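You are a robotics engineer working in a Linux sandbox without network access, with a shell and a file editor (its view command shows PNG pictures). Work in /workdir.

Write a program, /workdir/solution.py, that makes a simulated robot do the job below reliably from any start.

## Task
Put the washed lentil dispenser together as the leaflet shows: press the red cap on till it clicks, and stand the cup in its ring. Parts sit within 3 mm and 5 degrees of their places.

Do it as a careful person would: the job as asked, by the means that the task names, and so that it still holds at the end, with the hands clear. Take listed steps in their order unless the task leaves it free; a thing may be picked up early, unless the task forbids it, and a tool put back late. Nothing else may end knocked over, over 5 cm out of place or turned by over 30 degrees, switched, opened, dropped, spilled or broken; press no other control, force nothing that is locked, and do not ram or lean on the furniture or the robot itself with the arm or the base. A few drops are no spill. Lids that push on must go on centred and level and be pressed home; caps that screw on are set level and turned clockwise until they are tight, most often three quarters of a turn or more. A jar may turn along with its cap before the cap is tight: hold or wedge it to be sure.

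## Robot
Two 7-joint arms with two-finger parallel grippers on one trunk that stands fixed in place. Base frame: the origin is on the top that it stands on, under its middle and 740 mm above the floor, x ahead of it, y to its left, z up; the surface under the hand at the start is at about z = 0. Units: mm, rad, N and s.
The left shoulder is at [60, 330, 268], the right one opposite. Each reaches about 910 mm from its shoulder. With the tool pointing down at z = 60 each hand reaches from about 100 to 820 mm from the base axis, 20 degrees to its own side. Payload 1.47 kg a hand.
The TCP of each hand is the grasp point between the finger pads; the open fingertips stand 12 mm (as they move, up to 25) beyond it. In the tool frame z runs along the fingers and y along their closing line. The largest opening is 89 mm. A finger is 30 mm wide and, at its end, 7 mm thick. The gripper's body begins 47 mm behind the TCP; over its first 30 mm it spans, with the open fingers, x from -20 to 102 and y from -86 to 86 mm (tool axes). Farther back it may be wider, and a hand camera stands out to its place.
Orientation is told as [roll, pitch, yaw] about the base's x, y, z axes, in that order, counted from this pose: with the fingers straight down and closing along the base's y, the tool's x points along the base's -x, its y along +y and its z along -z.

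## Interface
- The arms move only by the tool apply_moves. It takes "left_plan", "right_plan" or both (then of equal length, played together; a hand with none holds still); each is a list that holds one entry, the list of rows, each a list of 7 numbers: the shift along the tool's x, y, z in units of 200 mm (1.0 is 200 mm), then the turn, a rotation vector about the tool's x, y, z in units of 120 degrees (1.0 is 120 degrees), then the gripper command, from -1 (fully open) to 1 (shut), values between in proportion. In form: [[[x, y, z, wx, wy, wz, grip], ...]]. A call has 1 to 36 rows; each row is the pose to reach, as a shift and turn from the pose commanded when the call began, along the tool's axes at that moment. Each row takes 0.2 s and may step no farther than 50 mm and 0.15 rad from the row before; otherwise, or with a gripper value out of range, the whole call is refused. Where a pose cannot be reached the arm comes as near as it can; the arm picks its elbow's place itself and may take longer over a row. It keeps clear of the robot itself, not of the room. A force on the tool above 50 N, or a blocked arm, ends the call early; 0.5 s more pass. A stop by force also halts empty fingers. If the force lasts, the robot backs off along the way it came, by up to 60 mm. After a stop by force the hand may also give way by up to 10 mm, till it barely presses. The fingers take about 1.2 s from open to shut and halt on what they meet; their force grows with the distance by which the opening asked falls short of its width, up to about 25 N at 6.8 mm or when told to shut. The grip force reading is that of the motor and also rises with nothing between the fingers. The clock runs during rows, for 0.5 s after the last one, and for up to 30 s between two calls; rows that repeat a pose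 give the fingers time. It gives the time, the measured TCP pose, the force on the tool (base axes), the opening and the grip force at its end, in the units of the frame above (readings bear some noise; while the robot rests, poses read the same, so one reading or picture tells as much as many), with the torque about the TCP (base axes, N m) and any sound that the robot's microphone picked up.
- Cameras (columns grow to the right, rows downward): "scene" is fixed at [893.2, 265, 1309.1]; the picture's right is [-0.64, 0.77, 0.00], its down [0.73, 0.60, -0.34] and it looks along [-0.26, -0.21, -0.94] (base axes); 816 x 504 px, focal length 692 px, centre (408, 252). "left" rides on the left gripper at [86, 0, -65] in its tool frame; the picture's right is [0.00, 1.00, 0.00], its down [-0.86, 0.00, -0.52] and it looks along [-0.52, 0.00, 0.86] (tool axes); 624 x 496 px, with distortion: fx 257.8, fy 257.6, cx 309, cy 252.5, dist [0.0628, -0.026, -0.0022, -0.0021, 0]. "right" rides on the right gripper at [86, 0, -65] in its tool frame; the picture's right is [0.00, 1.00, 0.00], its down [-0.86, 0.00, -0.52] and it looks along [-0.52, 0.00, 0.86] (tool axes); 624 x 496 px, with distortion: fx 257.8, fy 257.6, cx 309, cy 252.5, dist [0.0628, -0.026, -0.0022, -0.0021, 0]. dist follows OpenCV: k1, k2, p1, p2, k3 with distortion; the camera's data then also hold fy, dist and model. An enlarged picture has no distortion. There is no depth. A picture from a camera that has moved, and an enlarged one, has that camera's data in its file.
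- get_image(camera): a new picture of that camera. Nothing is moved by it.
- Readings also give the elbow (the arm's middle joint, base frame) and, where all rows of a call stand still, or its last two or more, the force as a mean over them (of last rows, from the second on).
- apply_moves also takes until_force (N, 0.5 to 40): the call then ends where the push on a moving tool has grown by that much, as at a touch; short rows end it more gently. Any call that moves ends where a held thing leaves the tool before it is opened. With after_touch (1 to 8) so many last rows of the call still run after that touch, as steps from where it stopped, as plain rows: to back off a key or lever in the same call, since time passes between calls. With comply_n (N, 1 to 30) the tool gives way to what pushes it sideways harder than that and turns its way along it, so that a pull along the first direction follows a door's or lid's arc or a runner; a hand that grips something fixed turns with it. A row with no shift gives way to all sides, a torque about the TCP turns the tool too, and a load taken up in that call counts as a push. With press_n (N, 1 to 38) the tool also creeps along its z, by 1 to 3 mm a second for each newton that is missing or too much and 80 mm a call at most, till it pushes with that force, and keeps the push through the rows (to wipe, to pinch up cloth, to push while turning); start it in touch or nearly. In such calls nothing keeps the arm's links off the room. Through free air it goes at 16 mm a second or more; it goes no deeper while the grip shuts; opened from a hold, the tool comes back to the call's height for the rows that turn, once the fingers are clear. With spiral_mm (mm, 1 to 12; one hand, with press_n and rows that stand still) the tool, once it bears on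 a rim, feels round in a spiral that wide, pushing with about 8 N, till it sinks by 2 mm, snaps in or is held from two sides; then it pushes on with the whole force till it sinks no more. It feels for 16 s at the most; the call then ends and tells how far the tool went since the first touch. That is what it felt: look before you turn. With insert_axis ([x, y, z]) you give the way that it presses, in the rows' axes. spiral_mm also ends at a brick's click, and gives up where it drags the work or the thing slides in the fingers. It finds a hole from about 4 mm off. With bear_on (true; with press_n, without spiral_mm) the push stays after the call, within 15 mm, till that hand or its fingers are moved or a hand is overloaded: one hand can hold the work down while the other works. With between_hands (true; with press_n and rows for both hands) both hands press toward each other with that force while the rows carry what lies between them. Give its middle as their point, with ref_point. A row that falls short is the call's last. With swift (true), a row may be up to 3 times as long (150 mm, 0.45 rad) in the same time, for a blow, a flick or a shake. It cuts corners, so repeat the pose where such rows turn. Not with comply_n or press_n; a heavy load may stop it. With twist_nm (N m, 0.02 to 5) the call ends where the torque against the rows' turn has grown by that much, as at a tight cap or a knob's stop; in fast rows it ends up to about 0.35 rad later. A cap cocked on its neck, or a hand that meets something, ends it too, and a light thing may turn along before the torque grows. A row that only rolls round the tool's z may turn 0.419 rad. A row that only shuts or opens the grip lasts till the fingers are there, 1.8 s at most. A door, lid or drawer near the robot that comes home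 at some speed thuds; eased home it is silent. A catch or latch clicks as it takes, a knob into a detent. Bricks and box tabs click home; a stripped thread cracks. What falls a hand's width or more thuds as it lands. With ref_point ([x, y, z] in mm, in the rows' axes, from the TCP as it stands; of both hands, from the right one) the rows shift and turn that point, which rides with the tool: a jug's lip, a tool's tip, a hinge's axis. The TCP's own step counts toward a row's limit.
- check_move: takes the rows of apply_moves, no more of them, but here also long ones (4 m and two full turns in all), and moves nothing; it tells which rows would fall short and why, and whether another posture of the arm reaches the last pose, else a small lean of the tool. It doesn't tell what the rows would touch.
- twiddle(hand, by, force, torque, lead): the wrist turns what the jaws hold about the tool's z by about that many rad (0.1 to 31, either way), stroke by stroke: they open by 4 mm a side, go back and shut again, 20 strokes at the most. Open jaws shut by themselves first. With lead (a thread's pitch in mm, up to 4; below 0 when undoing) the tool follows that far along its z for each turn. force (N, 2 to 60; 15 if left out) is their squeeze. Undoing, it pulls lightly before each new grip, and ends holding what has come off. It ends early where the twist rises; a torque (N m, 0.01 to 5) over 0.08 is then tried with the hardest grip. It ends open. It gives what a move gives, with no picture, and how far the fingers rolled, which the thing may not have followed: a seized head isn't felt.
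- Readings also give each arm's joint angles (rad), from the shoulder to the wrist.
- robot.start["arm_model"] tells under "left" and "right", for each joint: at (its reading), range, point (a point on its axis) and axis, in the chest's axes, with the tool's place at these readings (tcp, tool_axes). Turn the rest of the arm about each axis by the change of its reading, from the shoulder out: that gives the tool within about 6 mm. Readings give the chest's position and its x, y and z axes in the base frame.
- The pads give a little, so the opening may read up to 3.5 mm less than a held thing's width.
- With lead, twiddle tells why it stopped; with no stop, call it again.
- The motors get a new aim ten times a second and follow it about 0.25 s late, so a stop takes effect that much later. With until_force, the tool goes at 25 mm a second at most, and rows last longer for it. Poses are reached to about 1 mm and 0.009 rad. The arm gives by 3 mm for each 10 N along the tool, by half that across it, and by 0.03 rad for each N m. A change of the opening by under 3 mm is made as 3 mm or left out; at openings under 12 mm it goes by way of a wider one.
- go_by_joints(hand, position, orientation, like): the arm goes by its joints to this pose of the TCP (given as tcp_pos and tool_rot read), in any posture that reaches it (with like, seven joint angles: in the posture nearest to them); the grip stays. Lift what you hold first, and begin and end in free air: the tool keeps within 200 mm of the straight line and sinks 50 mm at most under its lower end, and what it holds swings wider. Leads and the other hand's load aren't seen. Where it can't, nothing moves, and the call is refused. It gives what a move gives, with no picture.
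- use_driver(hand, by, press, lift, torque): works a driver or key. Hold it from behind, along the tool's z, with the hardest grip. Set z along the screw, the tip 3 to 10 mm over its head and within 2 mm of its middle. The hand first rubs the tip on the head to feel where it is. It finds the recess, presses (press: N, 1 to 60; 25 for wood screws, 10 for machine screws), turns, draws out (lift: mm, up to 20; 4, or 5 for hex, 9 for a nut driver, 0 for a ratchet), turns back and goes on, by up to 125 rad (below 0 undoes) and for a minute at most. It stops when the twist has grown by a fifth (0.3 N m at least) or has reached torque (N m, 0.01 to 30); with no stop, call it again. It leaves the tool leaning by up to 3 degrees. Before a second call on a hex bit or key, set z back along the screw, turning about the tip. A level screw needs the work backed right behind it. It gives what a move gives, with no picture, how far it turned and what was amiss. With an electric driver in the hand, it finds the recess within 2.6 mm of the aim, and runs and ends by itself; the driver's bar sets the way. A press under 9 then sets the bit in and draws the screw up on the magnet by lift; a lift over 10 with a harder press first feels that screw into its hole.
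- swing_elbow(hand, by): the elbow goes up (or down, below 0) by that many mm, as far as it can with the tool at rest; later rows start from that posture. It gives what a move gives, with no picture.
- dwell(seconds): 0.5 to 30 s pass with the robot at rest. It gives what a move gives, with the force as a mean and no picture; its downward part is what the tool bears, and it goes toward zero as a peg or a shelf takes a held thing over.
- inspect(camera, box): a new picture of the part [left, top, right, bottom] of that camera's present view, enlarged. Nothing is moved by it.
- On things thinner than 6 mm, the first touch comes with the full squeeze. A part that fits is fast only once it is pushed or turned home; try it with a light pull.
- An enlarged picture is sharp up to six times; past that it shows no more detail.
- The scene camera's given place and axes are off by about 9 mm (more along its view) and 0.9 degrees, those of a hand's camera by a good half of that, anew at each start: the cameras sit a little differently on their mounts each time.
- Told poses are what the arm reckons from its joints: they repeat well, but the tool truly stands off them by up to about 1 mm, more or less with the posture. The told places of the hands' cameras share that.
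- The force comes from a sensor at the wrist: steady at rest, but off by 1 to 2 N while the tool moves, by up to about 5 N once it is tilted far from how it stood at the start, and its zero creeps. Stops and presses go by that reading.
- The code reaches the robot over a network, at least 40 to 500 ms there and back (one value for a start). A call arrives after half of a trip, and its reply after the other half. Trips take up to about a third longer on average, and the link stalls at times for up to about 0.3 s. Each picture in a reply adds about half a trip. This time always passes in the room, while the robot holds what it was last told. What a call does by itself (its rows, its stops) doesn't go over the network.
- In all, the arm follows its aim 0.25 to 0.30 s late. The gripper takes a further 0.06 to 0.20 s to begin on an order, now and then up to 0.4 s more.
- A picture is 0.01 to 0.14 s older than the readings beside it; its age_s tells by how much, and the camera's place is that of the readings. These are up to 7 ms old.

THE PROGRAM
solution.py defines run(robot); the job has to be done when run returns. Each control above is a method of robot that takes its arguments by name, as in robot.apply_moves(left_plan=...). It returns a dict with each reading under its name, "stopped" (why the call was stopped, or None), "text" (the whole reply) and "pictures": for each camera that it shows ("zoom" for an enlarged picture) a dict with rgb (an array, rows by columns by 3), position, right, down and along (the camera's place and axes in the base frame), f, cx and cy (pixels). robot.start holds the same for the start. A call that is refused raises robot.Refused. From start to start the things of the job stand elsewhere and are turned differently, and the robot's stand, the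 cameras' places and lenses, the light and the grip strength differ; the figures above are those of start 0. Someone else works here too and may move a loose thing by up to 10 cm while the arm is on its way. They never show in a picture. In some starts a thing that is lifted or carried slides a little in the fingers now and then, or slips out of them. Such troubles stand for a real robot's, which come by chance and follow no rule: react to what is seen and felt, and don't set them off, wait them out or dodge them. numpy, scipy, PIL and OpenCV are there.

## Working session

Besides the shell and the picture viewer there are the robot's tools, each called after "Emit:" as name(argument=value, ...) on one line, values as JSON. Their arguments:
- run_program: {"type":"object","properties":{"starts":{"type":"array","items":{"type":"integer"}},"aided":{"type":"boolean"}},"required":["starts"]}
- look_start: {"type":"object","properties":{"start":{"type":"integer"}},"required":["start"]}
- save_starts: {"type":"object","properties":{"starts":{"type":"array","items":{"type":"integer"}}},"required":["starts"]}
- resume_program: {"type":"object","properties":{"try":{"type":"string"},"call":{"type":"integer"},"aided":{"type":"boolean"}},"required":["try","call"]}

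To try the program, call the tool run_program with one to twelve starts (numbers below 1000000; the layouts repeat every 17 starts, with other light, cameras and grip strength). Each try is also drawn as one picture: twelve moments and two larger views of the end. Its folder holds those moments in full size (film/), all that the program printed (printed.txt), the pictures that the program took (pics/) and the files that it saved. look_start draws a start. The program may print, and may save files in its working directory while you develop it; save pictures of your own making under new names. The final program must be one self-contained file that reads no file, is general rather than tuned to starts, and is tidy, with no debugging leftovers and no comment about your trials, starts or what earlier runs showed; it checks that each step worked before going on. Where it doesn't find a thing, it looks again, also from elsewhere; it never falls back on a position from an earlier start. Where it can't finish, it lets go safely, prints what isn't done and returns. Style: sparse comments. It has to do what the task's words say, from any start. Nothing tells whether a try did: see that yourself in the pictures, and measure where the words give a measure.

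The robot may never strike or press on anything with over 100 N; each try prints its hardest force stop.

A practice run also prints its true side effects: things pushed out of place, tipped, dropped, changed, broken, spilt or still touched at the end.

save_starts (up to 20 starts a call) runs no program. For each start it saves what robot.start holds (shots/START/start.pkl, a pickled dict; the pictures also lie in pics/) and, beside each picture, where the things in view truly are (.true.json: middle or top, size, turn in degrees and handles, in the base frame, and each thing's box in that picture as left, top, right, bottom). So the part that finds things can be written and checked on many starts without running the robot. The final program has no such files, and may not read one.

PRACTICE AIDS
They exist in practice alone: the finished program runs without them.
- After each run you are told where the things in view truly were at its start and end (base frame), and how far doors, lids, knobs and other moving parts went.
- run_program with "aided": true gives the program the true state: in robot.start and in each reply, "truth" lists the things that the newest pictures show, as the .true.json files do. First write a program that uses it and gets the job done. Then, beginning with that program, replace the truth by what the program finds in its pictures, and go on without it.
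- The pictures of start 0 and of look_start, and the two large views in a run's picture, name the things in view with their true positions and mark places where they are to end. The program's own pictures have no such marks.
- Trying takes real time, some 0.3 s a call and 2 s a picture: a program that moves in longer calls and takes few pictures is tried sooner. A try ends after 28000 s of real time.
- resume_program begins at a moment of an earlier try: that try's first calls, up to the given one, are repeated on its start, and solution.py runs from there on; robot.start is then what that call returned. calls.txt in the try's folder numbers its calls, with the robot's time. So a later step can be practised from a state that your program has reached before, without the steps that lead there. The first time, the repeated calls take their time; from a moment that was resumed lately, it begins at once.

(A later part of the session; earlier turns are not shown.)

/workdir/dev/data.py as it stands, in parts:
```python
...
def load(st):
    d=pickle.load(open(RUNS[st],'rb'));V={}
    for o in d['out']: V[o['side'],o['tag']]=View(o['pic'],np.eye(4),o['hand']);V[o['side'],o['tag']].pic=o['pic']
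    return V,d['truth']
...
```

View /workdir/runs/052_start132/film.png

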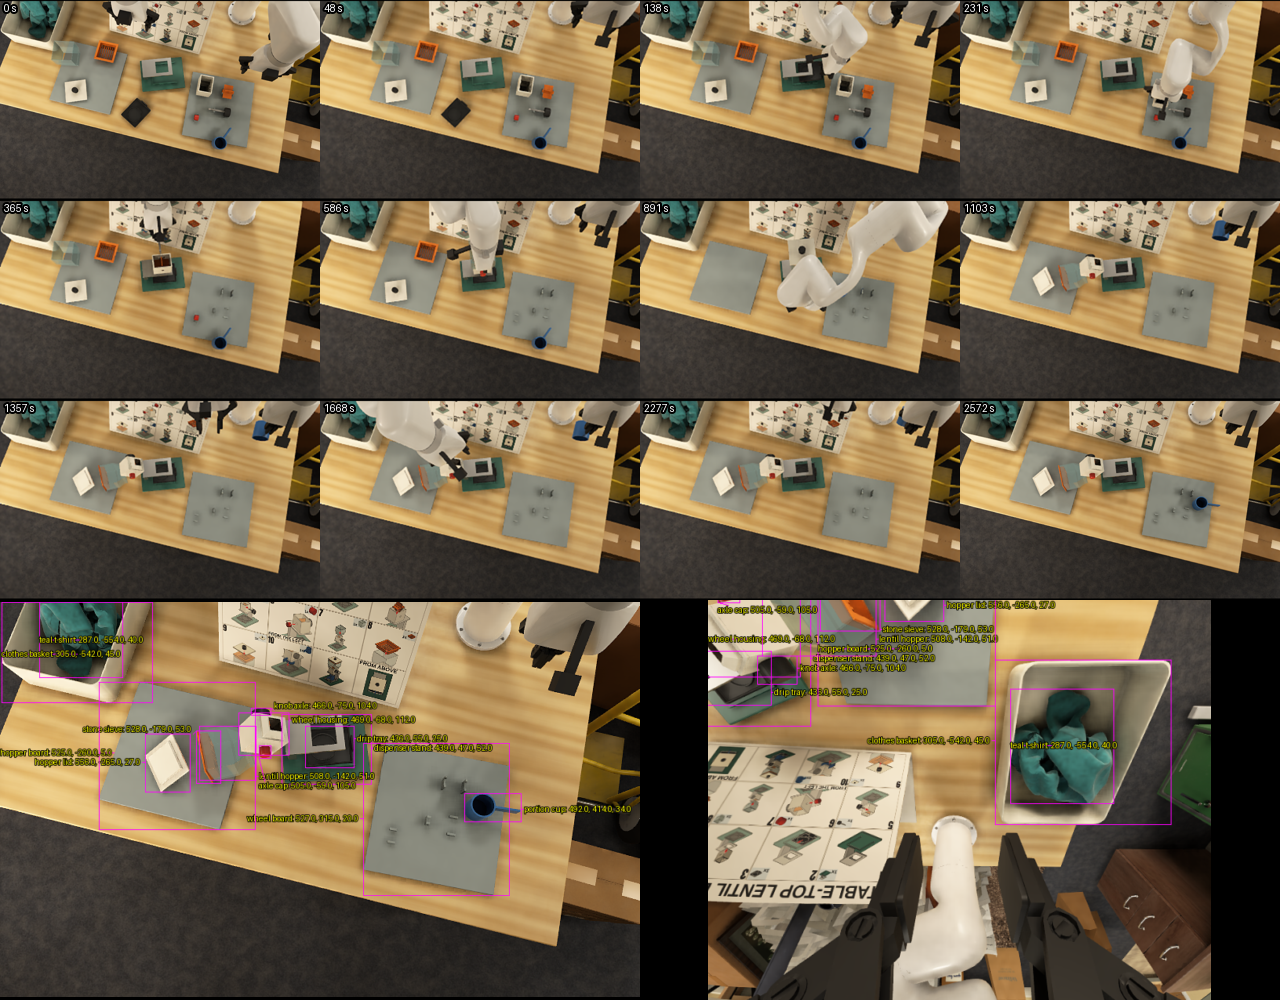

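View /workdir/runs/052_start135/film.png

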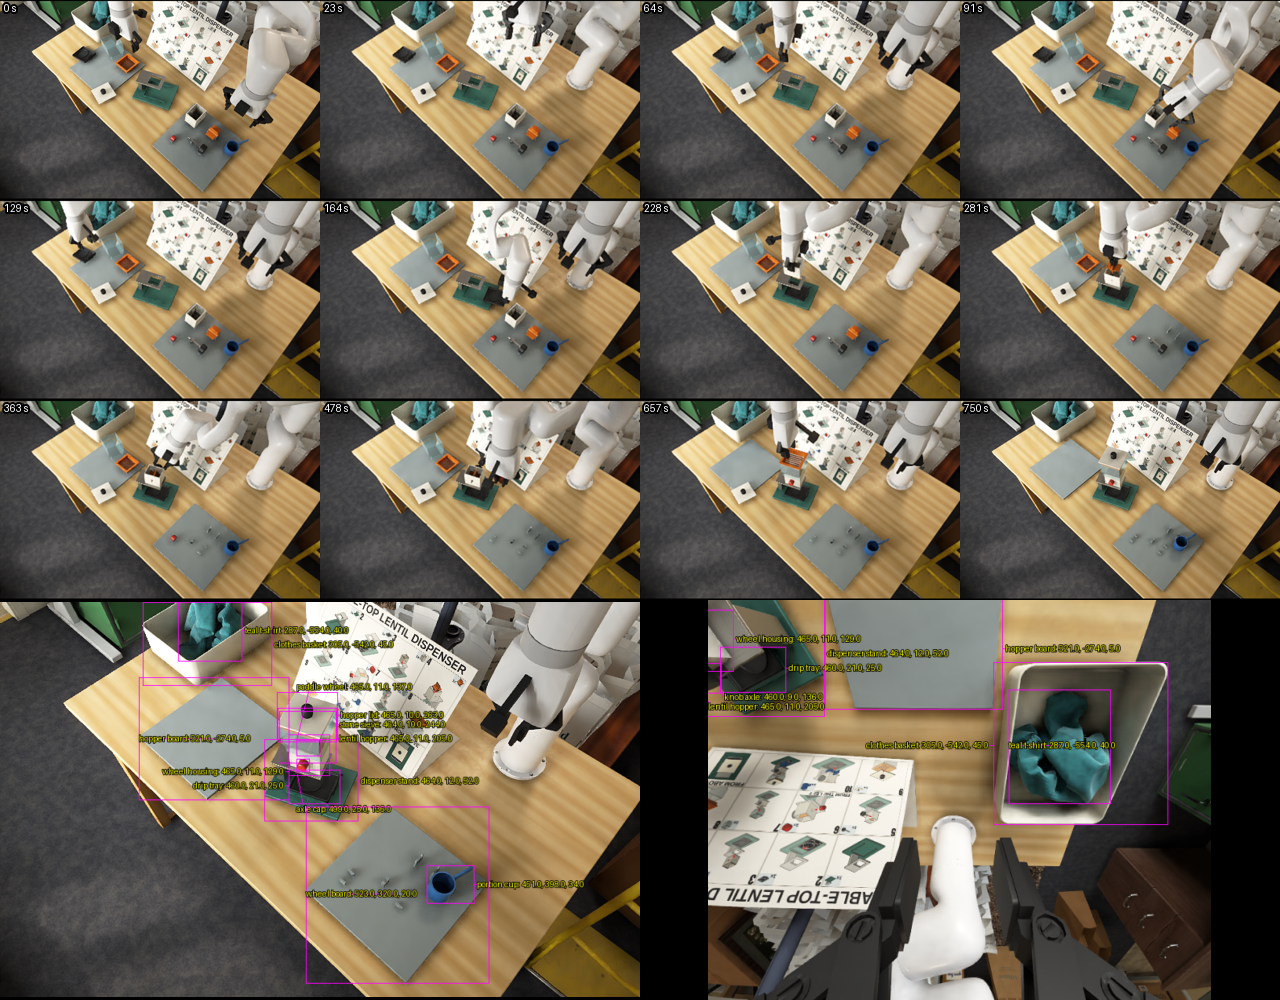

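```bash
cd /workdir/runs/052_start132; ls; ls film pics | head -40; ls pics | wc -l; head -5 calls.txt; cat ../../dev/x_log.py; cat ../../dev/lg
```

```text
calls.txt
film
film.png
pics
printed.txt
solution.py
film:
00_0s.png
01_48s.png
02_138s.png
03_231s.png
04_365s.png
05_586s.png
06_891s.png
07_1103s.png
08_1357s.png
09_1668s.png
10_2277s.png
11_2572s.png

pics:
000_left.json
000_left.png
000_right.json
000_right.png
000_scene.json
000_scene.png
008_zoom.json
008_zoom.png
011_zoom.json
011_zoom.png
012_zoom.json
012_zoom.png
013_zoom.json
013_zoom.png
014_zoom.json
014_zoom.png
015_zoom.json
015_zoom.png
016_zoom.json
016_zoom.png
017_zoom.json
017_zoom.png
022_zoom.json
022_zoom.png
026_zoom.json
1240
1 3.3 s go_by_joints
2 5.7 s go_by_joints
3 7.8 s go_by_joints
4 9.9 s go_by_joints
5 11.0 s dwell


# ======== development logging
import pickle, time, traceback, os, sys
np.set_printoptions(suppress=True,precision=1,linewidth=170)
NAMES={'stand':'dispenser stand','tray':'drip tray','housing':'wheel housing','wheel':'paddle wheel','axle':'knob axle','cap':'axle cap','hopper':'lentil hopper','sieve':'stone sieve','lid':'hopper lid','cup':'portion cup','leaflet':'dispenser leaflet','left board':'wheel board','right board':'hopper board','basket':'clothes basket'}
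_L=dict(n=0,pic=0,truth={},clock=0,t0=time.process_time(),job=None)
_f=open('log.txt','w');_sees=open('sees.pkl','wb');_matches=open('matches.pkl','wb')
def log(*a): _print('%d'%_L['n'],*a,file=_f,flush=True)
_print=print
def say(*a): log('PRINT',*a);_print(_L['n'],len(_L['job'].fitted),*[str(x)[:90] for x in a])
def _v(v): return ','.join('%g'%(round(float(x),1)+0) for x in v)
def _d(A,B):
    d=difference(A,B);return '%s|%s'%(_v(d[:3]),_v(np.degrees(d[3:])))
_call=Link.call
def call(self,control,**k):
    try: r=_call(self,control,**k)
    except Setback as e: log('REFUSED',e);raise
    _L['n']+=1;_L['clock']=r.get('clock',_L['clock'])
    for t in r.get('truth',[]) or []: _L['truth'][t['name']]=t
    if control=='apply_moves':
        o={a:b for a,b in k.items() if 'plan' not in a}
        for s in('left','right'):
            if s+'_plan' in k and (o or r['stopped'] or not np.any(np.abs(np.array(k[s+'_plan'][0])[:,:6])>1e-6)) and len(k)-len(o)==1:
                log('  move',s,len(k[s+'_plan'][0]),o,'->',_v(r[s+'_tcp_pos']),'F',_v(r[s+'_wrist_force']),'gap',r[s+'_finger_gap'],r['stopped'] or '')
    if 'heard' in r['text']: log('  HEARD',r['text'].partition('heard')[2][:60].replace('\n',' '))
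    if r['stopped'] and 'as much as was asked' not in r['stopped']: log('  STOP',control,r['stopped'])
    return r
Link.call=call
_look=Arm.look
def look(self,points):
    v=_look(self,points);v.n=_L['n'];v.pic=self.link.reading['pictures']['zoom'];return v
Arm.look=look
def _truth(n,T):
    t=_L['truth'].get(NAMES[n])
    if not t or T is None: return ''
    return 'err %s y %.1f/%d t %.1f/%d'%(_v(apply(T,SHAPES[n].centre)-t['centre']),heading(T[:3,0]),t['yaw'],angle(T[:3,2],Z),t['tilt'])
def _overlay(v,n,T,tag):
    if not hasattr(v,'im'): v.im=np.ascontiguousarray((v.rgb[...,::-1]*255).astype(np.uint8))
    P,D,ok=SHAPES[n].outline(apply(inv(T),v.eye));P=apply(T,P)
    for u in v.project(P[ok&v.shows(P)]): cv2.circle(v.im,tuple(int(q) for q in u*8),8,(255,0,255) if tag else (0,255,255),-1,cv2.LINE_AA,3)
    cv2.imwrite('o%04d.jpg'%v.n,v.im,[cv2.IMWRITE_JPEG_QUALITY,85])
_fit=fit
def fit(name,guess,views,covers,*a):
    m=_fit(name,guess,views,covers,*a)
    if sys._getframe(1).f_code.co_name=='match' and len(a)>2 and a[0][0]==5: _L['slides']=_L.get('slides',[])+['%.2f'%m.quality]
    elif sys._getframe(1).f_code.co_name=='match':
        j=_L['job'];held=any(x.held==name for x in j.arms)
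        log('see',name,'held' if held else '','q %.2f seen %.2f'%(m.quality,m.seen),'v%d'%len(views),'d',_d(guess,m.T),_truth(name,m.T))
        [_overlay(v,name,m.T,held) for v in views];v=views[-1]
        pickle.dump(dict(n=v.n,name=name,T=m.T,q=m.quality,held=held,covers=covers,told=v.told,cam=v.T,f=v.f,mid=v.middle,hand=v.hand,truth=_L['truth'].get(NAMES[name]),fitted=list(j.fitted)),_sees);_sees.flush()
    return m
_bm=best_match
def best_match(name,spot,views,covers,upset=False):
    m=_bm(name,spot,views,covers,upset)
    pickle.dump(dict(n=[v.n for v in views],name=name,spot=spot,upset=upset,T=m.T,q=m.quality,covers=covers,cams=[(v.T,v.f,v.middle,v.hand) for v in views],truth=_L['truth'].get(NAMES[name])),_matches);_matches.flush()
    log('match',name,spot,'upset' if upset else '',len(views),'q %.2f seen %.2f'%(m.quality,m.seen),_truth(name,m.T));return m
def _wrap(cls,name,show):
    f=getattr(cls,name)
    def g(self,*a,**k):
        try: r=f(self,*a,**k)
        except Setback as e: log(name,'SETBACK',e);raise
        show(self,r,*a);return r
    setattr(cls,name,g)
def _way(w): return w and '%s cost %.1f grip %s z %s lean %.0f'%(w.arm.side,w.cost,w.grip.T[:3,3],w.grip.T[:3,2],angle(w.tools[1][:3,2],-Z))
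_wrap(Eyes,'calibrate',lambda s,r,arm:log('calibrated',arm.side,_d(np.eye(4),arm.correction),_truth('stand',s.places['stand'])))
_wrap(Job,'plan',lambda s,r,name:log('NO PLAN',name) if not r else log('PLAN',name,'%.1f'%r[0],_way(r[1]),'DOWN',r[2] and r[2].part[:3,3]))
def _held(s,r,arm,*a):
    if _L.get('slides'): log('slides',*_L.pop('slides'),'->',_truth(arm.held,arm.T@arm.hold))
_wrap(Eyes,'see_held',_held)
def _save(s,r,*a):
    j=_L['job'];pickle.dump(dict(places=dict(j.places),fitted=list(j.fitted),cor=[x.correction for x in j.arms],open=[x.opening for x in j.arms],held=[(x.held,x.hold,x.held and tuple(x.pinch)) for x in j.arms]),open('state%04d.pkl'%_L['n'],'wb'));log('STATE',j.fitted,a)
_wrap(Eyes,'survey',_save);_wrap(Job,'confirm',lambda s,r,arm,n:_save(s,r,n))
_init=Job.__init__
def init(self,robot):
    if robot.start['clock']>1:
        robot.start['pictures']={s:robot.get_image(camera=s)['pictures'][s] for s in('left','right')}
    _init(self,robot);_L['job']=self
    if os.path.exists('/workdir/dev/resume.pkl') and robot.start['clock']>1:
        d=pickle.load(open('/workdir/dev/resume.pkl','rb'));self.places.update(d['places']);self.fitted+=d['fitted']
        for x,c,o,h in zip(self.arms,d['cor'],d['open'],d['held']): x.correction,x.opening=c,o;x.held,x.hold,x.pinch=h[0],h[1],h[0] and Grip(*h[2])
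        self.eyes.survey=lambda:None
Job.__init__=init
_run=run
def run(robot):
    globals()['print']=say
    try: _run(robot)
    except Exception: log(traceback.format_exc());_print(traceback.format_exc().strip().split('\n')[-1][-200:])
    try:
        tr=_L['truth'];t=tr[NAMES['stand']];P={'stand':pose(t['centre'])@turn(Z,t['yaw'])@pose(-SHAPES['stand'].centre)};out=[]
        for n in SEATS:
            P[n]=P[SEATS[n].mate]@SEATS[n].T;out.append('%s %s'%(n,_v(apply(inv(P[n]),np.array(tr[NAMES[n]]['centre']))-SHAPES[n].centre+(0,0,.7))))
        log('TRUE',*out)
    except Exception: pass
    log('END');_print('calls',_L['n'],'clock',_L['clock'],'cpu %.0f'%(time.process_time()-_L['t0']))
_wrap(Job,'lower',lambda s,r,arm,seat:log('lower',arm.held,r,(inv(seat)@arm.T@arm.hold)[:3,3]))
_confirm=Job.confirm
def confirm(self,arm,name):
    try: return _confirm(self,arm,name)
    finally:
        if name in self.places: log('confirm',name,_d(LEVEL,inv(self.seat(name))@aligned(name,self.places[name],self.seat(name))),'axis',_v(apply(inv(self.seat('housing')),self.places[name][:3,3])[:2]) if 'housing' in self.places else '')
Job.confirm=confirm
_centre=Job.centre
def centre(self,name,goal):
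    log('centre',name,_d(self.places[name],goal));return _centre(self,name,goal)
Job.centre=centre
#!/bin/bash
# lg RUN FROM TO [pattern]
awk -v a=$2 -v b=$3 '$1+0>=a && $1+0<=b' /workdir/runs/$1/log.txt | grep -E "${4:-.}" | grep -v '^[0-9]* match' | cut -c1-${W:-150}
```

```bash
cd /workdir/runs/052_start132; awk '$2>885 && $2<1110' calls.txt | awk '{printf "%s:%s:%s ", $1,$2,substr($4,1,5)} END {print ""}'; ls pics | grep png | awk -F_ '$1>640 && $1<860' | tr '\n' ' '; cat pics/700_*.json 2>/dev/null | head -30; cat ../../dev/mont.py
```

```text
646:885.4:go_by 647:886.7:go_by 648:888.0:go_by 649:889.1:dwell 650:889.2:inspe 651:890.3:apply 652:891.4:dwell 653:891.5:inspe 654:892.7:apply 655:893.8:dwell 656:893.8:inspe 657:894.9:apply 658:895.7:apply 659:896.5:apply 660:899.5:apply 661:900.6:dwell 662:900.6:inspe 663:902.3:apply 664:903.9:apply 665:905.7:apply 666:906.8:dwell 667:906.9:inspe 668:909.0:go_by 669:910.1:go_by 670:911.2:go_by 671:912.2:go_by 672:913.3:go_by 673:914.4:go_by 674:915.5:go_by 675:916.6:go_by 676:917.6:go_by 677:918.6:go_by 678:919.6:go_by 679:920.5:go_by 680:921.6:dwell 681:921.7:inspe 682:924.2:dwell 683:925.2:apply 684:926.2:apply 685:927.2:apply 686:928.2:apply 687:929.7:go_by 688:930.8:go_by 689:931.8:go_by 690:933.9:go_by 691:935.1:go_by 692:936.2:dwell 693:936.3:inspe 694:936.4:inspe 695:938.2:apply 696:943.6:apply 697:944.7:dwell 698:944.8:inspe 699:948.9:apply 700:949.9:dwell 701:950.0:inspe 702:951.0:apply 703:951.9:apply 704:952.6:apply 705:953.7:dwell 706:953.8:inspe 707:955.0:apply 708:955.8:apply 709:956.6:apply 710:957.6:dwell 711:957.7:inspe 712:958.9:apply 713:959.7:apply 714:960.5:apply 715:962.3:apply 716:963.5:apply 717:964.7:apply 718:966.3:apply 719:967.5:apply 720:968.6:go_by 721:970.3:go_by 722:971.4:dwell 723:971.5:inspe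 724:975.5:go_by 725:977.2:go_by 726:978.3:dwell 727:978.3:inspe 728:981.0:go_by 729:983.9:go_by 730:984.9:dwell 731:985.0:inspe 732:986.5:go_by 733:987.8:go_by 734:988.9:dwell 735:988.9:inspe 736:993.3:go_by 737:995.3:go_by 738:996.4:dwell 739:996.5:inspe 740:999.9:go_by 741:1001.0:go_by 742:1002.0:dwell 743:1002.1:inspe 744:1021.4:go_by 745:1025.2:go_by 746:1026.2:dwell 747:1026.3:inspe 748:1027.6:apply 749:1028.7:dwell 750:1028.8:inspe 751:1030.1:apply 752:1031.2:dwell 753:1031.3:inspe 754:1032.3:apply 755:1033.1:apply 756:1033.9:apply 757:1036.9:apply 758:1038.0:dwell 759:1038.1:inspe 760:1039.7:apply 761:1041.3:apply 762:1043.1:apply 763:1045.2:dwell 764:1046.2:apply 765:1047.2:apply 766:1048.2:apply 767:1049.3:apply 768:1050.6:go_by 769:1051.5:go_by 770:1052.4:go_by 771:1053.4:go_by 772:1054.4:go_by 773:1055.4:go_by 774:1056.4:go_by 775:1057.5:go_by 776:1058.5:go_by 777:1059.5:go_by 778:1060.5:go_by 779:1061.5:go_by 780:1062.5:go_by 781:1063.6:dwell 782:1063.7:inspe 783:1066.2:dwell 784:1067.4:apply 785:1068.4:apply 786:1069.8:go_by 787:1070.8:go_by 788:1071.8:go_by 789:1072.8:go_by 790:1073.8:go_by 791:1074.9:dwell 792:1075.0:inspe 793:1077.6:dwell 794:1079.4:go_by 795:1080.4:go_by 796:1081.5:go_by 797:1082.4:go_by 798:1084.1:go_by 799:1085.1:go_by 800:1086.0:go_by 801:1086.9:go_by 802:1087.9:go_by 803:1089.6:go_by 804:1090.5:go_by 805:1092.2:go_by 806:1093.3:dwell 807:1093.3:inspe 808:1094.8:go_by 809:1096.2:go_by 810:1097.5:go_by 811:1098.6:dwell 812:1098.7:inspe 813:1098.8:inspe 814:1099.0:inspe 815:1099.1:inspe 816:1099.2:inspe 817:1099.4:inspe 818:1099.5:inspe 819:1103.4:go_by 820:1105.3:go_by 821:1106.5:go_by 822:1107.6:dwell 823:1107.7:inspe 824:1109.7:go_by 
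642_zoom.png 649_zoom.png 652_zoom.png 655_zoom.png 661_zoom.png 666_zoom.png 677_zoom.png 686_zoom.png 689_zoom.png 692_zoom.png 696_zoom.png 701_zoom.png 705_zoom.png 708_zoom.png 714_zoom.png 719_zoom.png 733_zoom.png 745_zoom.png 746_zoom.png 751_zoom.png 754_zoom.png 759_zoom.png 764_zoom.png 776_zoom.png 780_zoom.png 784_zoom.png 788_zoom.png 793_zoom.png 797_zoom.png 801_zoom.png 804_zoom.png 807_zoom.png 813_zoom.png 837_zoom.png 847_zoom.png import sys
from PIL import Image, ImageDraw
def mont(files,out,cols=2,scale=1.0):
    ims=[Image.open(f).convert('RGB') for f in files]
    w=int(max(i.width for i in ims)*scale);h=int(max(i.height for i in ims)*scale)
    rows=(len(ims)+cols-1)//cols
    M=Image.new('RGB',(w*cols,h*rows))
    for k,i in enumerate(ims):
        i=i.resize((int(i.width*scale),int(i.height*scale)),Image.LANCZOS)
        ImageDraw.Draw(i).text((3,3),files[k][-40:],fill=(255,255,0))
        M.paste(i,((k%cols)*w,(k//cols)*h))
    M.save(out)
if __name__=='__main__':
    mont(sys.argv[4:],sys.argv[1],int(sys.argv[2]),float(sys.argv[3]))
```

```bash
cd /workdir/runs/052_start135; tail -50 calls.txt | awk '{printf "%s:%s:%s ", $1,$2,substr($4,1,5)} END {print ""}'; ls pics | grep png | tail -20 | tr '\n' ' '
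```

```text
516:682.4:go_by 517:683.4:go_by 518:684.5:go_by 519:685.5:dwell 520:685.6:inspe 521:685.8:inspe 522:686.9:apply 523:688.0:dwell 524:688.0:inspe 525:690.6:apply 526:691.7:dwell 527:691.8:inspe 528:692.7:apply 529:693.5:apply 530:694.3:apply 531:696.3:apply 532:697.2:apply 533:698.2:apply 534:699.4:apply 535:701.0:apply 536:702.2:apply 537:703.9:go_by 538:705.4:go_by 539:706.4:dwell 540:706.5:inspe 541:708.4:go_by 542:710.1:go_by 543:711.1:dwell 544:711.2:inspe 545:713.6:go_by 546:714.7:dwell 547:714.8:inspe 548:718.1:go_by 549:719.1:dwell 550:719.2:inspe 551:735.3:go_by 552:736.9:go_by 553:738.1:apply 554:739.7:go_by 555:740.8:dwell 556:740.9:inspe 557:741.8:apply 558:742.8:dwell 559:742.9:inspe 560:744.0:apply 561:745.1:dwell 562:745.1:inspe 563:746.2:apply 564:747.2:apply 565:750.3:go_by 
522_zoom.png 525_zoom.png 536_zoom.png 537_zoom.png 542_zoom.png 545_zoom.png 548_zoom.png 554_zoom.png 559_zoom.png 566_zoom.png 567_zoom.png 570_zoom.png 573_zoom.png 587_zoom.png 591_zoom.png 594_zoom.png 597_zoom.png 604_zoom.png 607_zoom.png 610_zoom.png 
```

```bash
cd /workdir/dev; cat > picmap.py <<'E'
import sys,glob,os,re,json
def picmap(run):
    d=f'/workdir/runs/{run}'
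    calls=[l.split() for l in open(d+'/calls.txt')]
    ins=[(int(c[0]),float(c[1])) for c in calls if c[3]=='inspect']
    pics=sorted(glob.glob(d+'/pics/*_zoom.png'),key=lambda p:int(os.path.basename(p).split('_')[0]))
    assert len(ins)==len(pics),(len(ins),len(pics))
    return [(n,t,p) for (n,t),p in zip(ins,pics)]
if __name__=='__main__':
    from PIL import Image,ImageDraw
    run,a,b,out=sys.argv[1],int(sys.argv[2]),int(sys.argv[3]),sys.argv[4]
    cols=int(sys.argv[5]) if len(sys.argv)>5 else 5
    sel=[x for x in picmap(run) if a<=x[0]<=b]
    w,h=1500//cols,int(1500//cols*496/624)
    M=Image.new('RGB',(w*cols,h*((len(sel)+cols-1)//cols)))
    for k,(n,t,p) in enumerate(sel):
        i=Image.open(p).convert('RGB').resize((w,h),Image.LANCZOS)
        j=json.load(open(p[:-3]+'json'))
        ImageDraw.Draw(i).text((3,3),f'{n} {t}s',fill=(255,255,0))
        print(n,t,os.path.basename(p),[round(x) for x in j['position']],[round(x,2) for x in j['along']],round(j['f']))
        M.paste(i,((k%cols)*w,(k//cols)*h))
    M.save(out)
E
python picmap.py 052_start132 720 812 /tmp/m.png 4
```

```text
723 971.5 776_zoom.png [543, 264, 299] [-0.34, -0.72, -0.6] 586
727 978.3 780_zoom.png [256, 42, 344] [0.66, -0.0, -0.75] 642
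731 985.0 784_zoom.png [379, 144, 321] [-0.02, -0.25, -0.97] 726
735 988.9 788_zoom.png [380, -15, 321] [-0.02, 0.25, -0.97] 725
739 996.5 793_zoom.png [443, 174, 316] [-0.29, -0.25, -0.92] 706
743 1002.1 797_zoom.png [355, 0, 368] [-0.02, 0.25, -0.97] 873
747 1026.3 801_zoom.png [378, 207, 283] [0.08, -0.31, -0.95] 944
750 1028.8 804_zoom.png [380, 210, 200] [0.07, -0.33, -0.94] 589
753 1031.3 807_zoom.png [390, 174, 167] [0.09, -0.34, -0.94] 442
759 1038.1 813_zoom.png [401, 149, 146] [0.07, -0.33, -0.94] 332
782 1063.7 837_zoom.png [556, -270, 294] [-0.25, 0.11, -0.96] 302
792 1075.0 847_zoom.png [536, -301, 328] [0.08, -0.1, -0.99] 399
807 1093.3 862_zoom.png [348, -96, 512] [-0.02, 0.25, -0.97] 409
812 1098.7 867_zoom.png [308, 172, 433] [0.1, -0.25, -0.96] 352
```

View /tmp/m.png

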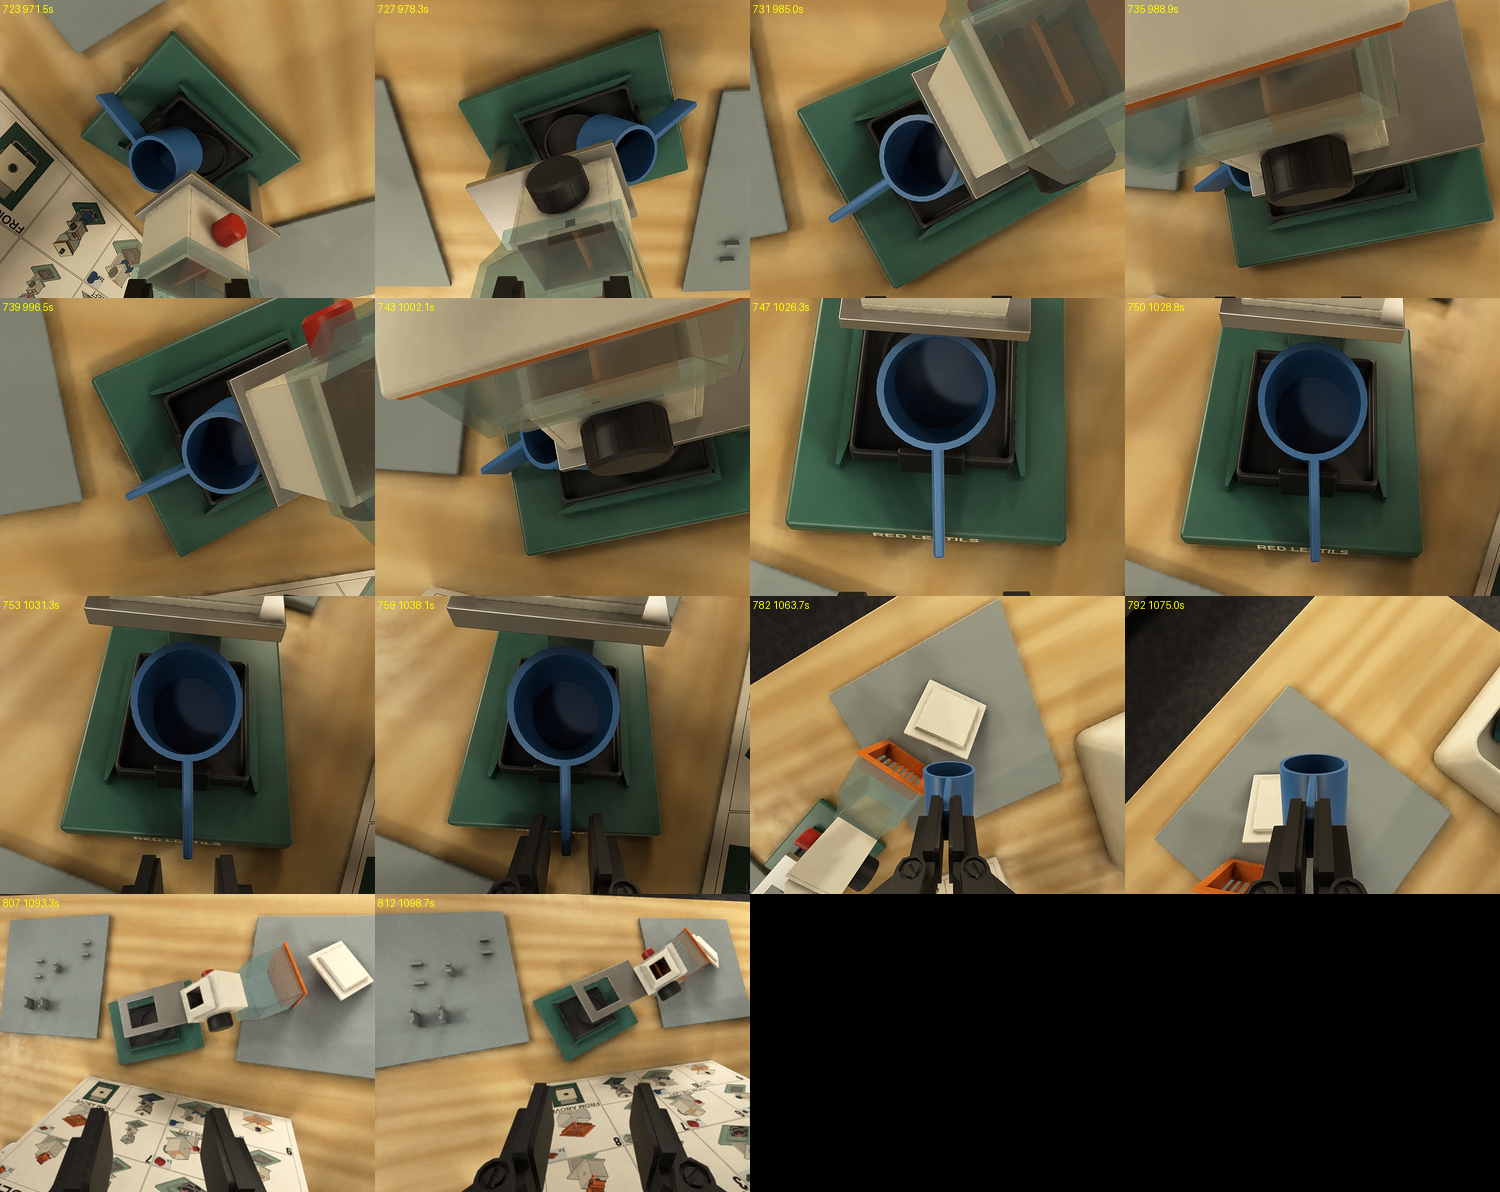

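```bash
cd /workdir/dev; python picmap.py 052_start132 645 719 /tmp/m.png 4
```

```text
645 867.9 696_zoom.png [388, 110, 355] [0.1, 0.25, -0.96] 904
650 889.2 701_zoom.png [612, 59, 198] [-0.53, 0.64, -0.56] 892
653 891.5 705_zoom.png [613, 60, 164] [-0.53, 0.64, -0.55] 869
656 893.8 708_zoom.png [599, 76, 120] [-0.53, 0.64, -0.55] 745
662 900.6 714_zoom.png [590, 87, 90] [-0.53, 0.64, -0.56] 665
667 906.9 719_zoom.png [592, 87, 229] [-0.54, 0.64, -0.55] 529
681 921.7 733_zoom.png [436, 274, 229] [0.28, -0.78, -0.56] 543
693 936.3 745_zoom.png [428, 283, 239] [0.29, -0.76, -0.59] 588
694 936.4 746_zoom.png [428, 283, 239] [0.29, -0.76, -0.59] 591
698 944.8 751_zoom.png [426, 281, 121] [0.29, -0.76, -0.58] 435
701 950.0 754_zoom.png [368, 223, 122] [0.29, -0.76, -0.58] 336
706 953.8 759_zoom.png [368, 220, 127] [0.29, -0.75, -0.6] 334
711 957.7 764_zoom.png [366, 224, 117] [0.29, -0.77, -0.57] 331
```

View /tmp/m.png

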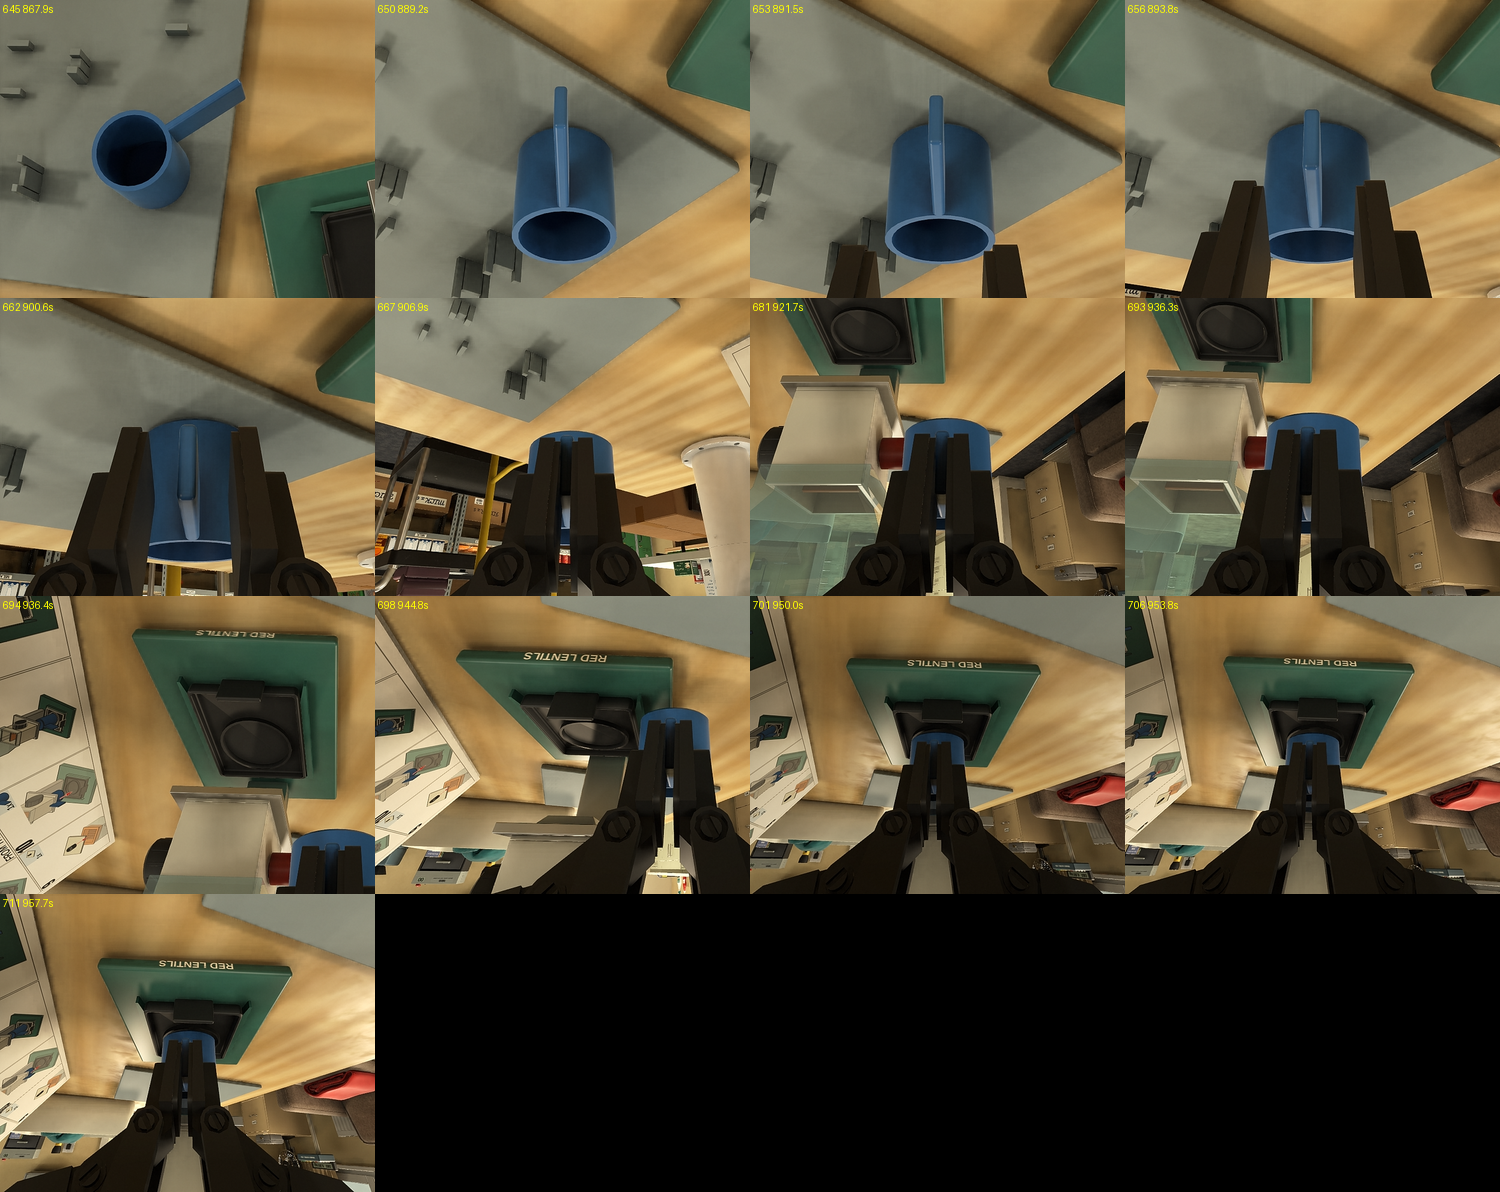

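```bash
cd /workdir/dev; ls -t | head -60; echo; cat ed.py; for f in $(ls -t t_*.py | head -6); do echo "== $f"; head -30 $f | cut -c1-200; done; nproc
```

```text
picmap.py
g_job.py
g_eyes.py
b_models.py
_e.py
t_lid102.py
t_cup3.py
t_cup2.py
x_log.py
chk.py
final_v1.txt
t_yaw.py
c_view.py
t_unused.py
a_geom.py
f_plan.py
e_arm.py
d_grips.py
c_vision.py
keep048
x_probe.py
d_kin.py
t_b4.py
t_b3.py
t_clear3.py
t_clear2.py
t_clear.py
t_b2.py
t_bulge.py
_dev_solution.bak
t_bench3.py
t_bench5.py
t_bench4.py
t_bench2.py
t_bench.py
t_case.py
t_along.py
t_plan4.py
t_leaf.py
t_lat.py
t_grid.py
t_st3.py
t_st2.py
t_cup.py
t_end.py
t_x.py
t_stat.py
log.txt
matches.pkl
sees.pkl
t_tray.py
t_plan3.py
t_upset.py
t_spots.py
t_route.py
t_mem.py
t_vis.py
ed.py
t_v.py
x_exp.py

def sub(f,a,b,n=1):
    f='/workdir/dev/'+f;s=open(f).read();assert a in s,(f,a);open(f,'w').write(s.replace(a,b) if n==0 else s.replace(a,b,n))
def block(f,start,end,new):
    "replace from start up to (not including) end"
    f='/workdir/dev/'+f;s=open(f).read();i=s.index(start);j=s.index(end,i+1) if end else len(s);open(f,'w').write(s[:i]+new+s[j:])
== t_lid102.py
from t_cup import *
run='/workdir/runs/049_start102/pics/'
def V(n,cor=np.eye(4)):
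    j=json.load(open(run+'%d_zoom.json'%n));j['rgb']=np.array(Image.open(run+'%d_zoom.png'%n));return View(j,cor,np.array([[0,0,-999.,1]]))
St=at(485,-23)@turn(Z,115)
P={'stand':St}
for n in SEATS: P[n]=P[SEATS[n].mate]@SEATS[n].T
for ns in ((778,782,785,788),(1032,1036,1039,1042)):
    vs=[V(n) for n in ns];cov={k:P[k] for k in P if k!='cup'}
    for v in vs:
        for mm,dg in ((8,1.5),(3,.8)):
            m=fit('stand',St,[v],cov,mm,dg);v.T=St@inv(m.T)@v.T
    for n in ('hopper','sieve','lid'):
        m=fit(n,P[n],vs,cov,3,3);d=difference(LEVEL,inv(P[n])@m.T);print(ns[0],n,d[:3],np.degrees(d[3:]),m.quality,m.seen)
== t_cup3.py
from t_cup import *
cases=pickle.load(open('/tmp/cases.pkl','rb'))
def mk(c):
    vs=[]
    for rgb,T,f,mid,hand in c['views']:
        vs.append(View(dict(position=T[:3,3],right=T[:3,0],down=T[:3,1],along=T[:3,2],f=f,cx=mid[0],cy=mid[1],rgb=rgb),np.eye(4),hand))
    return vs
R=collections.defaultdict(list)
for c in cases:
    n=c['name']
    if n not in sys.argv[1]: continue
    vs=mk(c);St=c['stand'];cov=dict(c['covers']);cov[n]=c['T'];true=c['true']
    def put(key,Ts,T): R[n,key].append(apply(inv(Ts)@T,SHAPES[n].centre)-true)
    put('A now',St,c['T'])
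    z={'cup':18,'lid':248}[n]
    def level(Ts,T):
        L=inv(Ts)@T;return Ts@at(L[0,3],L[1,3],z)@turn(Z,heading(L[:3,0]))
    put('B z fixed',St,fit(n,level(St,c['T']),vs,cov,(3,3,.1),(.1,.1,3)).T)
    S2=fit('stand',St,vs,cov,2,.7).T
    put('C stand free',S2,c['T'])
    put('C2 stand free, z fixed',S2,fit(n,level(S2,c['T']),vs,cov,(3,3,.1),(.1,.1,3)).T)
    S3=fit('stand',St,vs,cov,2,(.05,.05,1)).T
    put('C3 stand shift free',S3,c['T'])
    put('C4 shift free, z fixed',S3,fit(n,level(S3,c['T']),vs,cov,(3,3,.1),(.1,.1,3)).T)
    for key,slack in (('D',(2,.7)),('E',(2,(.05,.05,1))),('F',((2,2,.1),(.05,.05,1)))):
        vs=mk(c)
        for v in vs:
            m=fit('stand',St,[v],cov,*slack);v.T=St@inv(m.T)@v.T
        put(key+' per view',St,fit(n,c['T'],vs,cov,(3,3,1.2),3).T)
        put(key+' per view z fixed',St,fit(n,level(St,c['T']),vs,cov,(3,3,.1),(.1,.1,3)).T)
== t_cup2.py
from t_cup import *
import re
def views_before(run,s,count):
    v=view_of(run,s);L=sorted(_idx_of(run),key=lambda x:int(x[0].split('/')[-1].split('_')[0]))
    k=[i for i,(f,j) in enumerate(L) if abs(j['f']-s['f'])<.06 and norm(np.array(j['position'])-s['told'][:3,3])<.1 and abs(j['cx']-s['mid'][0])<.06][-1]
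    out=[]
    for f,j in L[k-count+1:k+1]:
        j=dict(j,rgb=np.array(Image.open(f[:-4]+'png')));told=camera_pose(j)
        out.append(View(j,inv(s['told'])@s['cam'],carried(told@inv(s['told']),s['hand'])))
    return out
import t_cup
def _idx_of(run): return t_cup._idx[run]
if __name__=='__main__':
  cases=[]
  for run in sorted(sum((glob.glob('/workdir/runs/%s_*'%b) for b in ('037','039','040','044','048','050')),[])):
    ss=loadall(run+'/sees.pkl')
    for name,count in (('cup',2),('lid',4)):
      for k,s in enumerate(ss):
        if s['name']==name and not s['held'] and ss[k-1]['name']=='stand' and ss[k-1]['n']==s['n'] and s['truth'] and ss[k-1]['truth'] and s['truth']['tilt']<2 and s['q']>.3:
            st=ss[k-1];Ts=true_pose('stand',{NAMES['stand']:st['truth']})
            true=apply(inv(Ts),np.array(s['truth']['centre']))
            if abs(true[2]-{'cup':43,'lid':263}[name])>2: continue
            vs=views_before(run,s,count)
            cases.append(dict(run=run,name=name,n=s['n'],views=[(np.uint8(v.rgb*255+.5),v.T,v.f,v.middle,v.hand) for v in vs],T=s['T'],stand=st['T'],covers=s['covers'],true=true))
  print(collections.Counter(c['name'] for c in cases));pickle.dump(cases,open('/tmp/cases.pkl','wb'))
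== t_yaw.py
from t_plan3 import *
for x,y in ((400,-30),(450,40),(450,-70),(500,0),(545,-40)):
  for yaw in (-125,-110,-95,-80,-65,-50,130,150):
    j,tr=job_of(5);out=[];t=time.time()
    j.places['stand']=at(x,y)@turn(Z,yaw)
    for n in SEATS: j.places.pop(n,None)
    for n in SEATS:
        if n in('tray','axle','cap','cup'):
            f=cheapest(j.fits(n))
            if not f:
                j.goes[len(j.fitted)]=9;f=cheapest(j.fits(n));out.append('%s %s'%(n.upper(),'NONE' if not f else 'late %.1f'%f.cost))
            else: out.append('%s %.1f'%(n,f.cost))
        j.places[n]=j.seat(n);j.fitted.append(n)
    print(x,y,yaw,' | '.join(out),'%.0fs'%(time.time()-t),flush=True)
== t_unused.py
import ast,re,collections
s=open('/workdir/solution.py').read();t=ast.parse(s)
uses=collections.Counter()
for n in ast.walk(t):
    if isinstance(n,ast.Name) and isinstance(n.ctx,ast.Load): uses[n.id]+=1
    if isinstance(n,ast.Attribute) and isinstance(n.ctx,ast.Load): uses[n.attr]+=1
for n in ast.walk(t):
    if isinstance(n,(ast.FunctionDef,ast.ClassDef)) and not uses[n.name]: print('def',n.name)
    if isinstance(n,ast.alias) and not uses[(n.asname or n.name)]: print('import',n.name)
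    if isinstance(n,ast.Attribute) and isinstance(n.ctx,ast.Store) and not uses[n.attr]: print('attr',n.attr)
    if isinstance(n,ast.Name) and isinstance(n.ctx,ast.Store) and not uses[n.id]: print('name',n.id,n.lineno)
import builtins
top={n.name for n in t.body if isinstance(n,(ast.FunctionDef,ast.ClassDef))}|{a.asname or a.name for n in t.body if isinstance(n,(ast.Import,ast.ImportFrom)) for a in n.names}|{x.id for n in t.body if
def fns(b):
    for n in b:
        if isinstance(n,ast.FunctionDef): yield n
        if isinstance(n,ast.ClassDef): yield from fns(n.body)
for f in fns(t.body):
    st={x.id for x in ast.walk(f) if isinstance(x,ast.Name) and isinstance(x.ctx,ast.Store)}|{x.arg for x in ast.walk(f) if isinstance(x,ast.arg)}|{x.name for x in ast.walk(f) if isinstance(x,(ast.Fun
    ld={x.id for x in ast.walk(f) if isinstance(x,ast.Name) and isinstance(x.ctx,ast.Load)}
    un=st-ld-{'_','self',f.name,None}
    if un: print('unused in',f.name,un)
    ud=ld-st-top-set(dir(builtins))
    if ud: print('UNDEFINED in',f.name,ud)
== t_b4.py
from t_leaf import *
from t_bulge import bulge
j,true=resumed('044_start62',72);a=j.arms[0];c=a.chain
print(c.low,c.high,j.arms[1].chain.low,j.arms[1].chain.high)
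q=np.array([-0.148, 0.894, -0.607, 0.838, 0.613, 1.744, 0.202]);j.places['leaflet']=true
b=c.shoulder_balls(q);print([j.world.room(b[k:k+1],set(SHAPES)-{'leaflet'}) for k in range(3)],apply(true,SHAPES['leaflet'].corners[:4]))
z=np.zeros(7);T,p,ax=c.forward(z);print(p,ax)
f=q+(np.pi,0,np.pi,0,0,0,0);f[1]*=-1;print(c.forward(q)[0][:3,3],c.forward(f)[0][:3,3])
for s in range(17): print(s,np.round(Fake(s).start['right_joint angles'],1),np.round(Fake(s).start['left_joint angles'],1))
2
```

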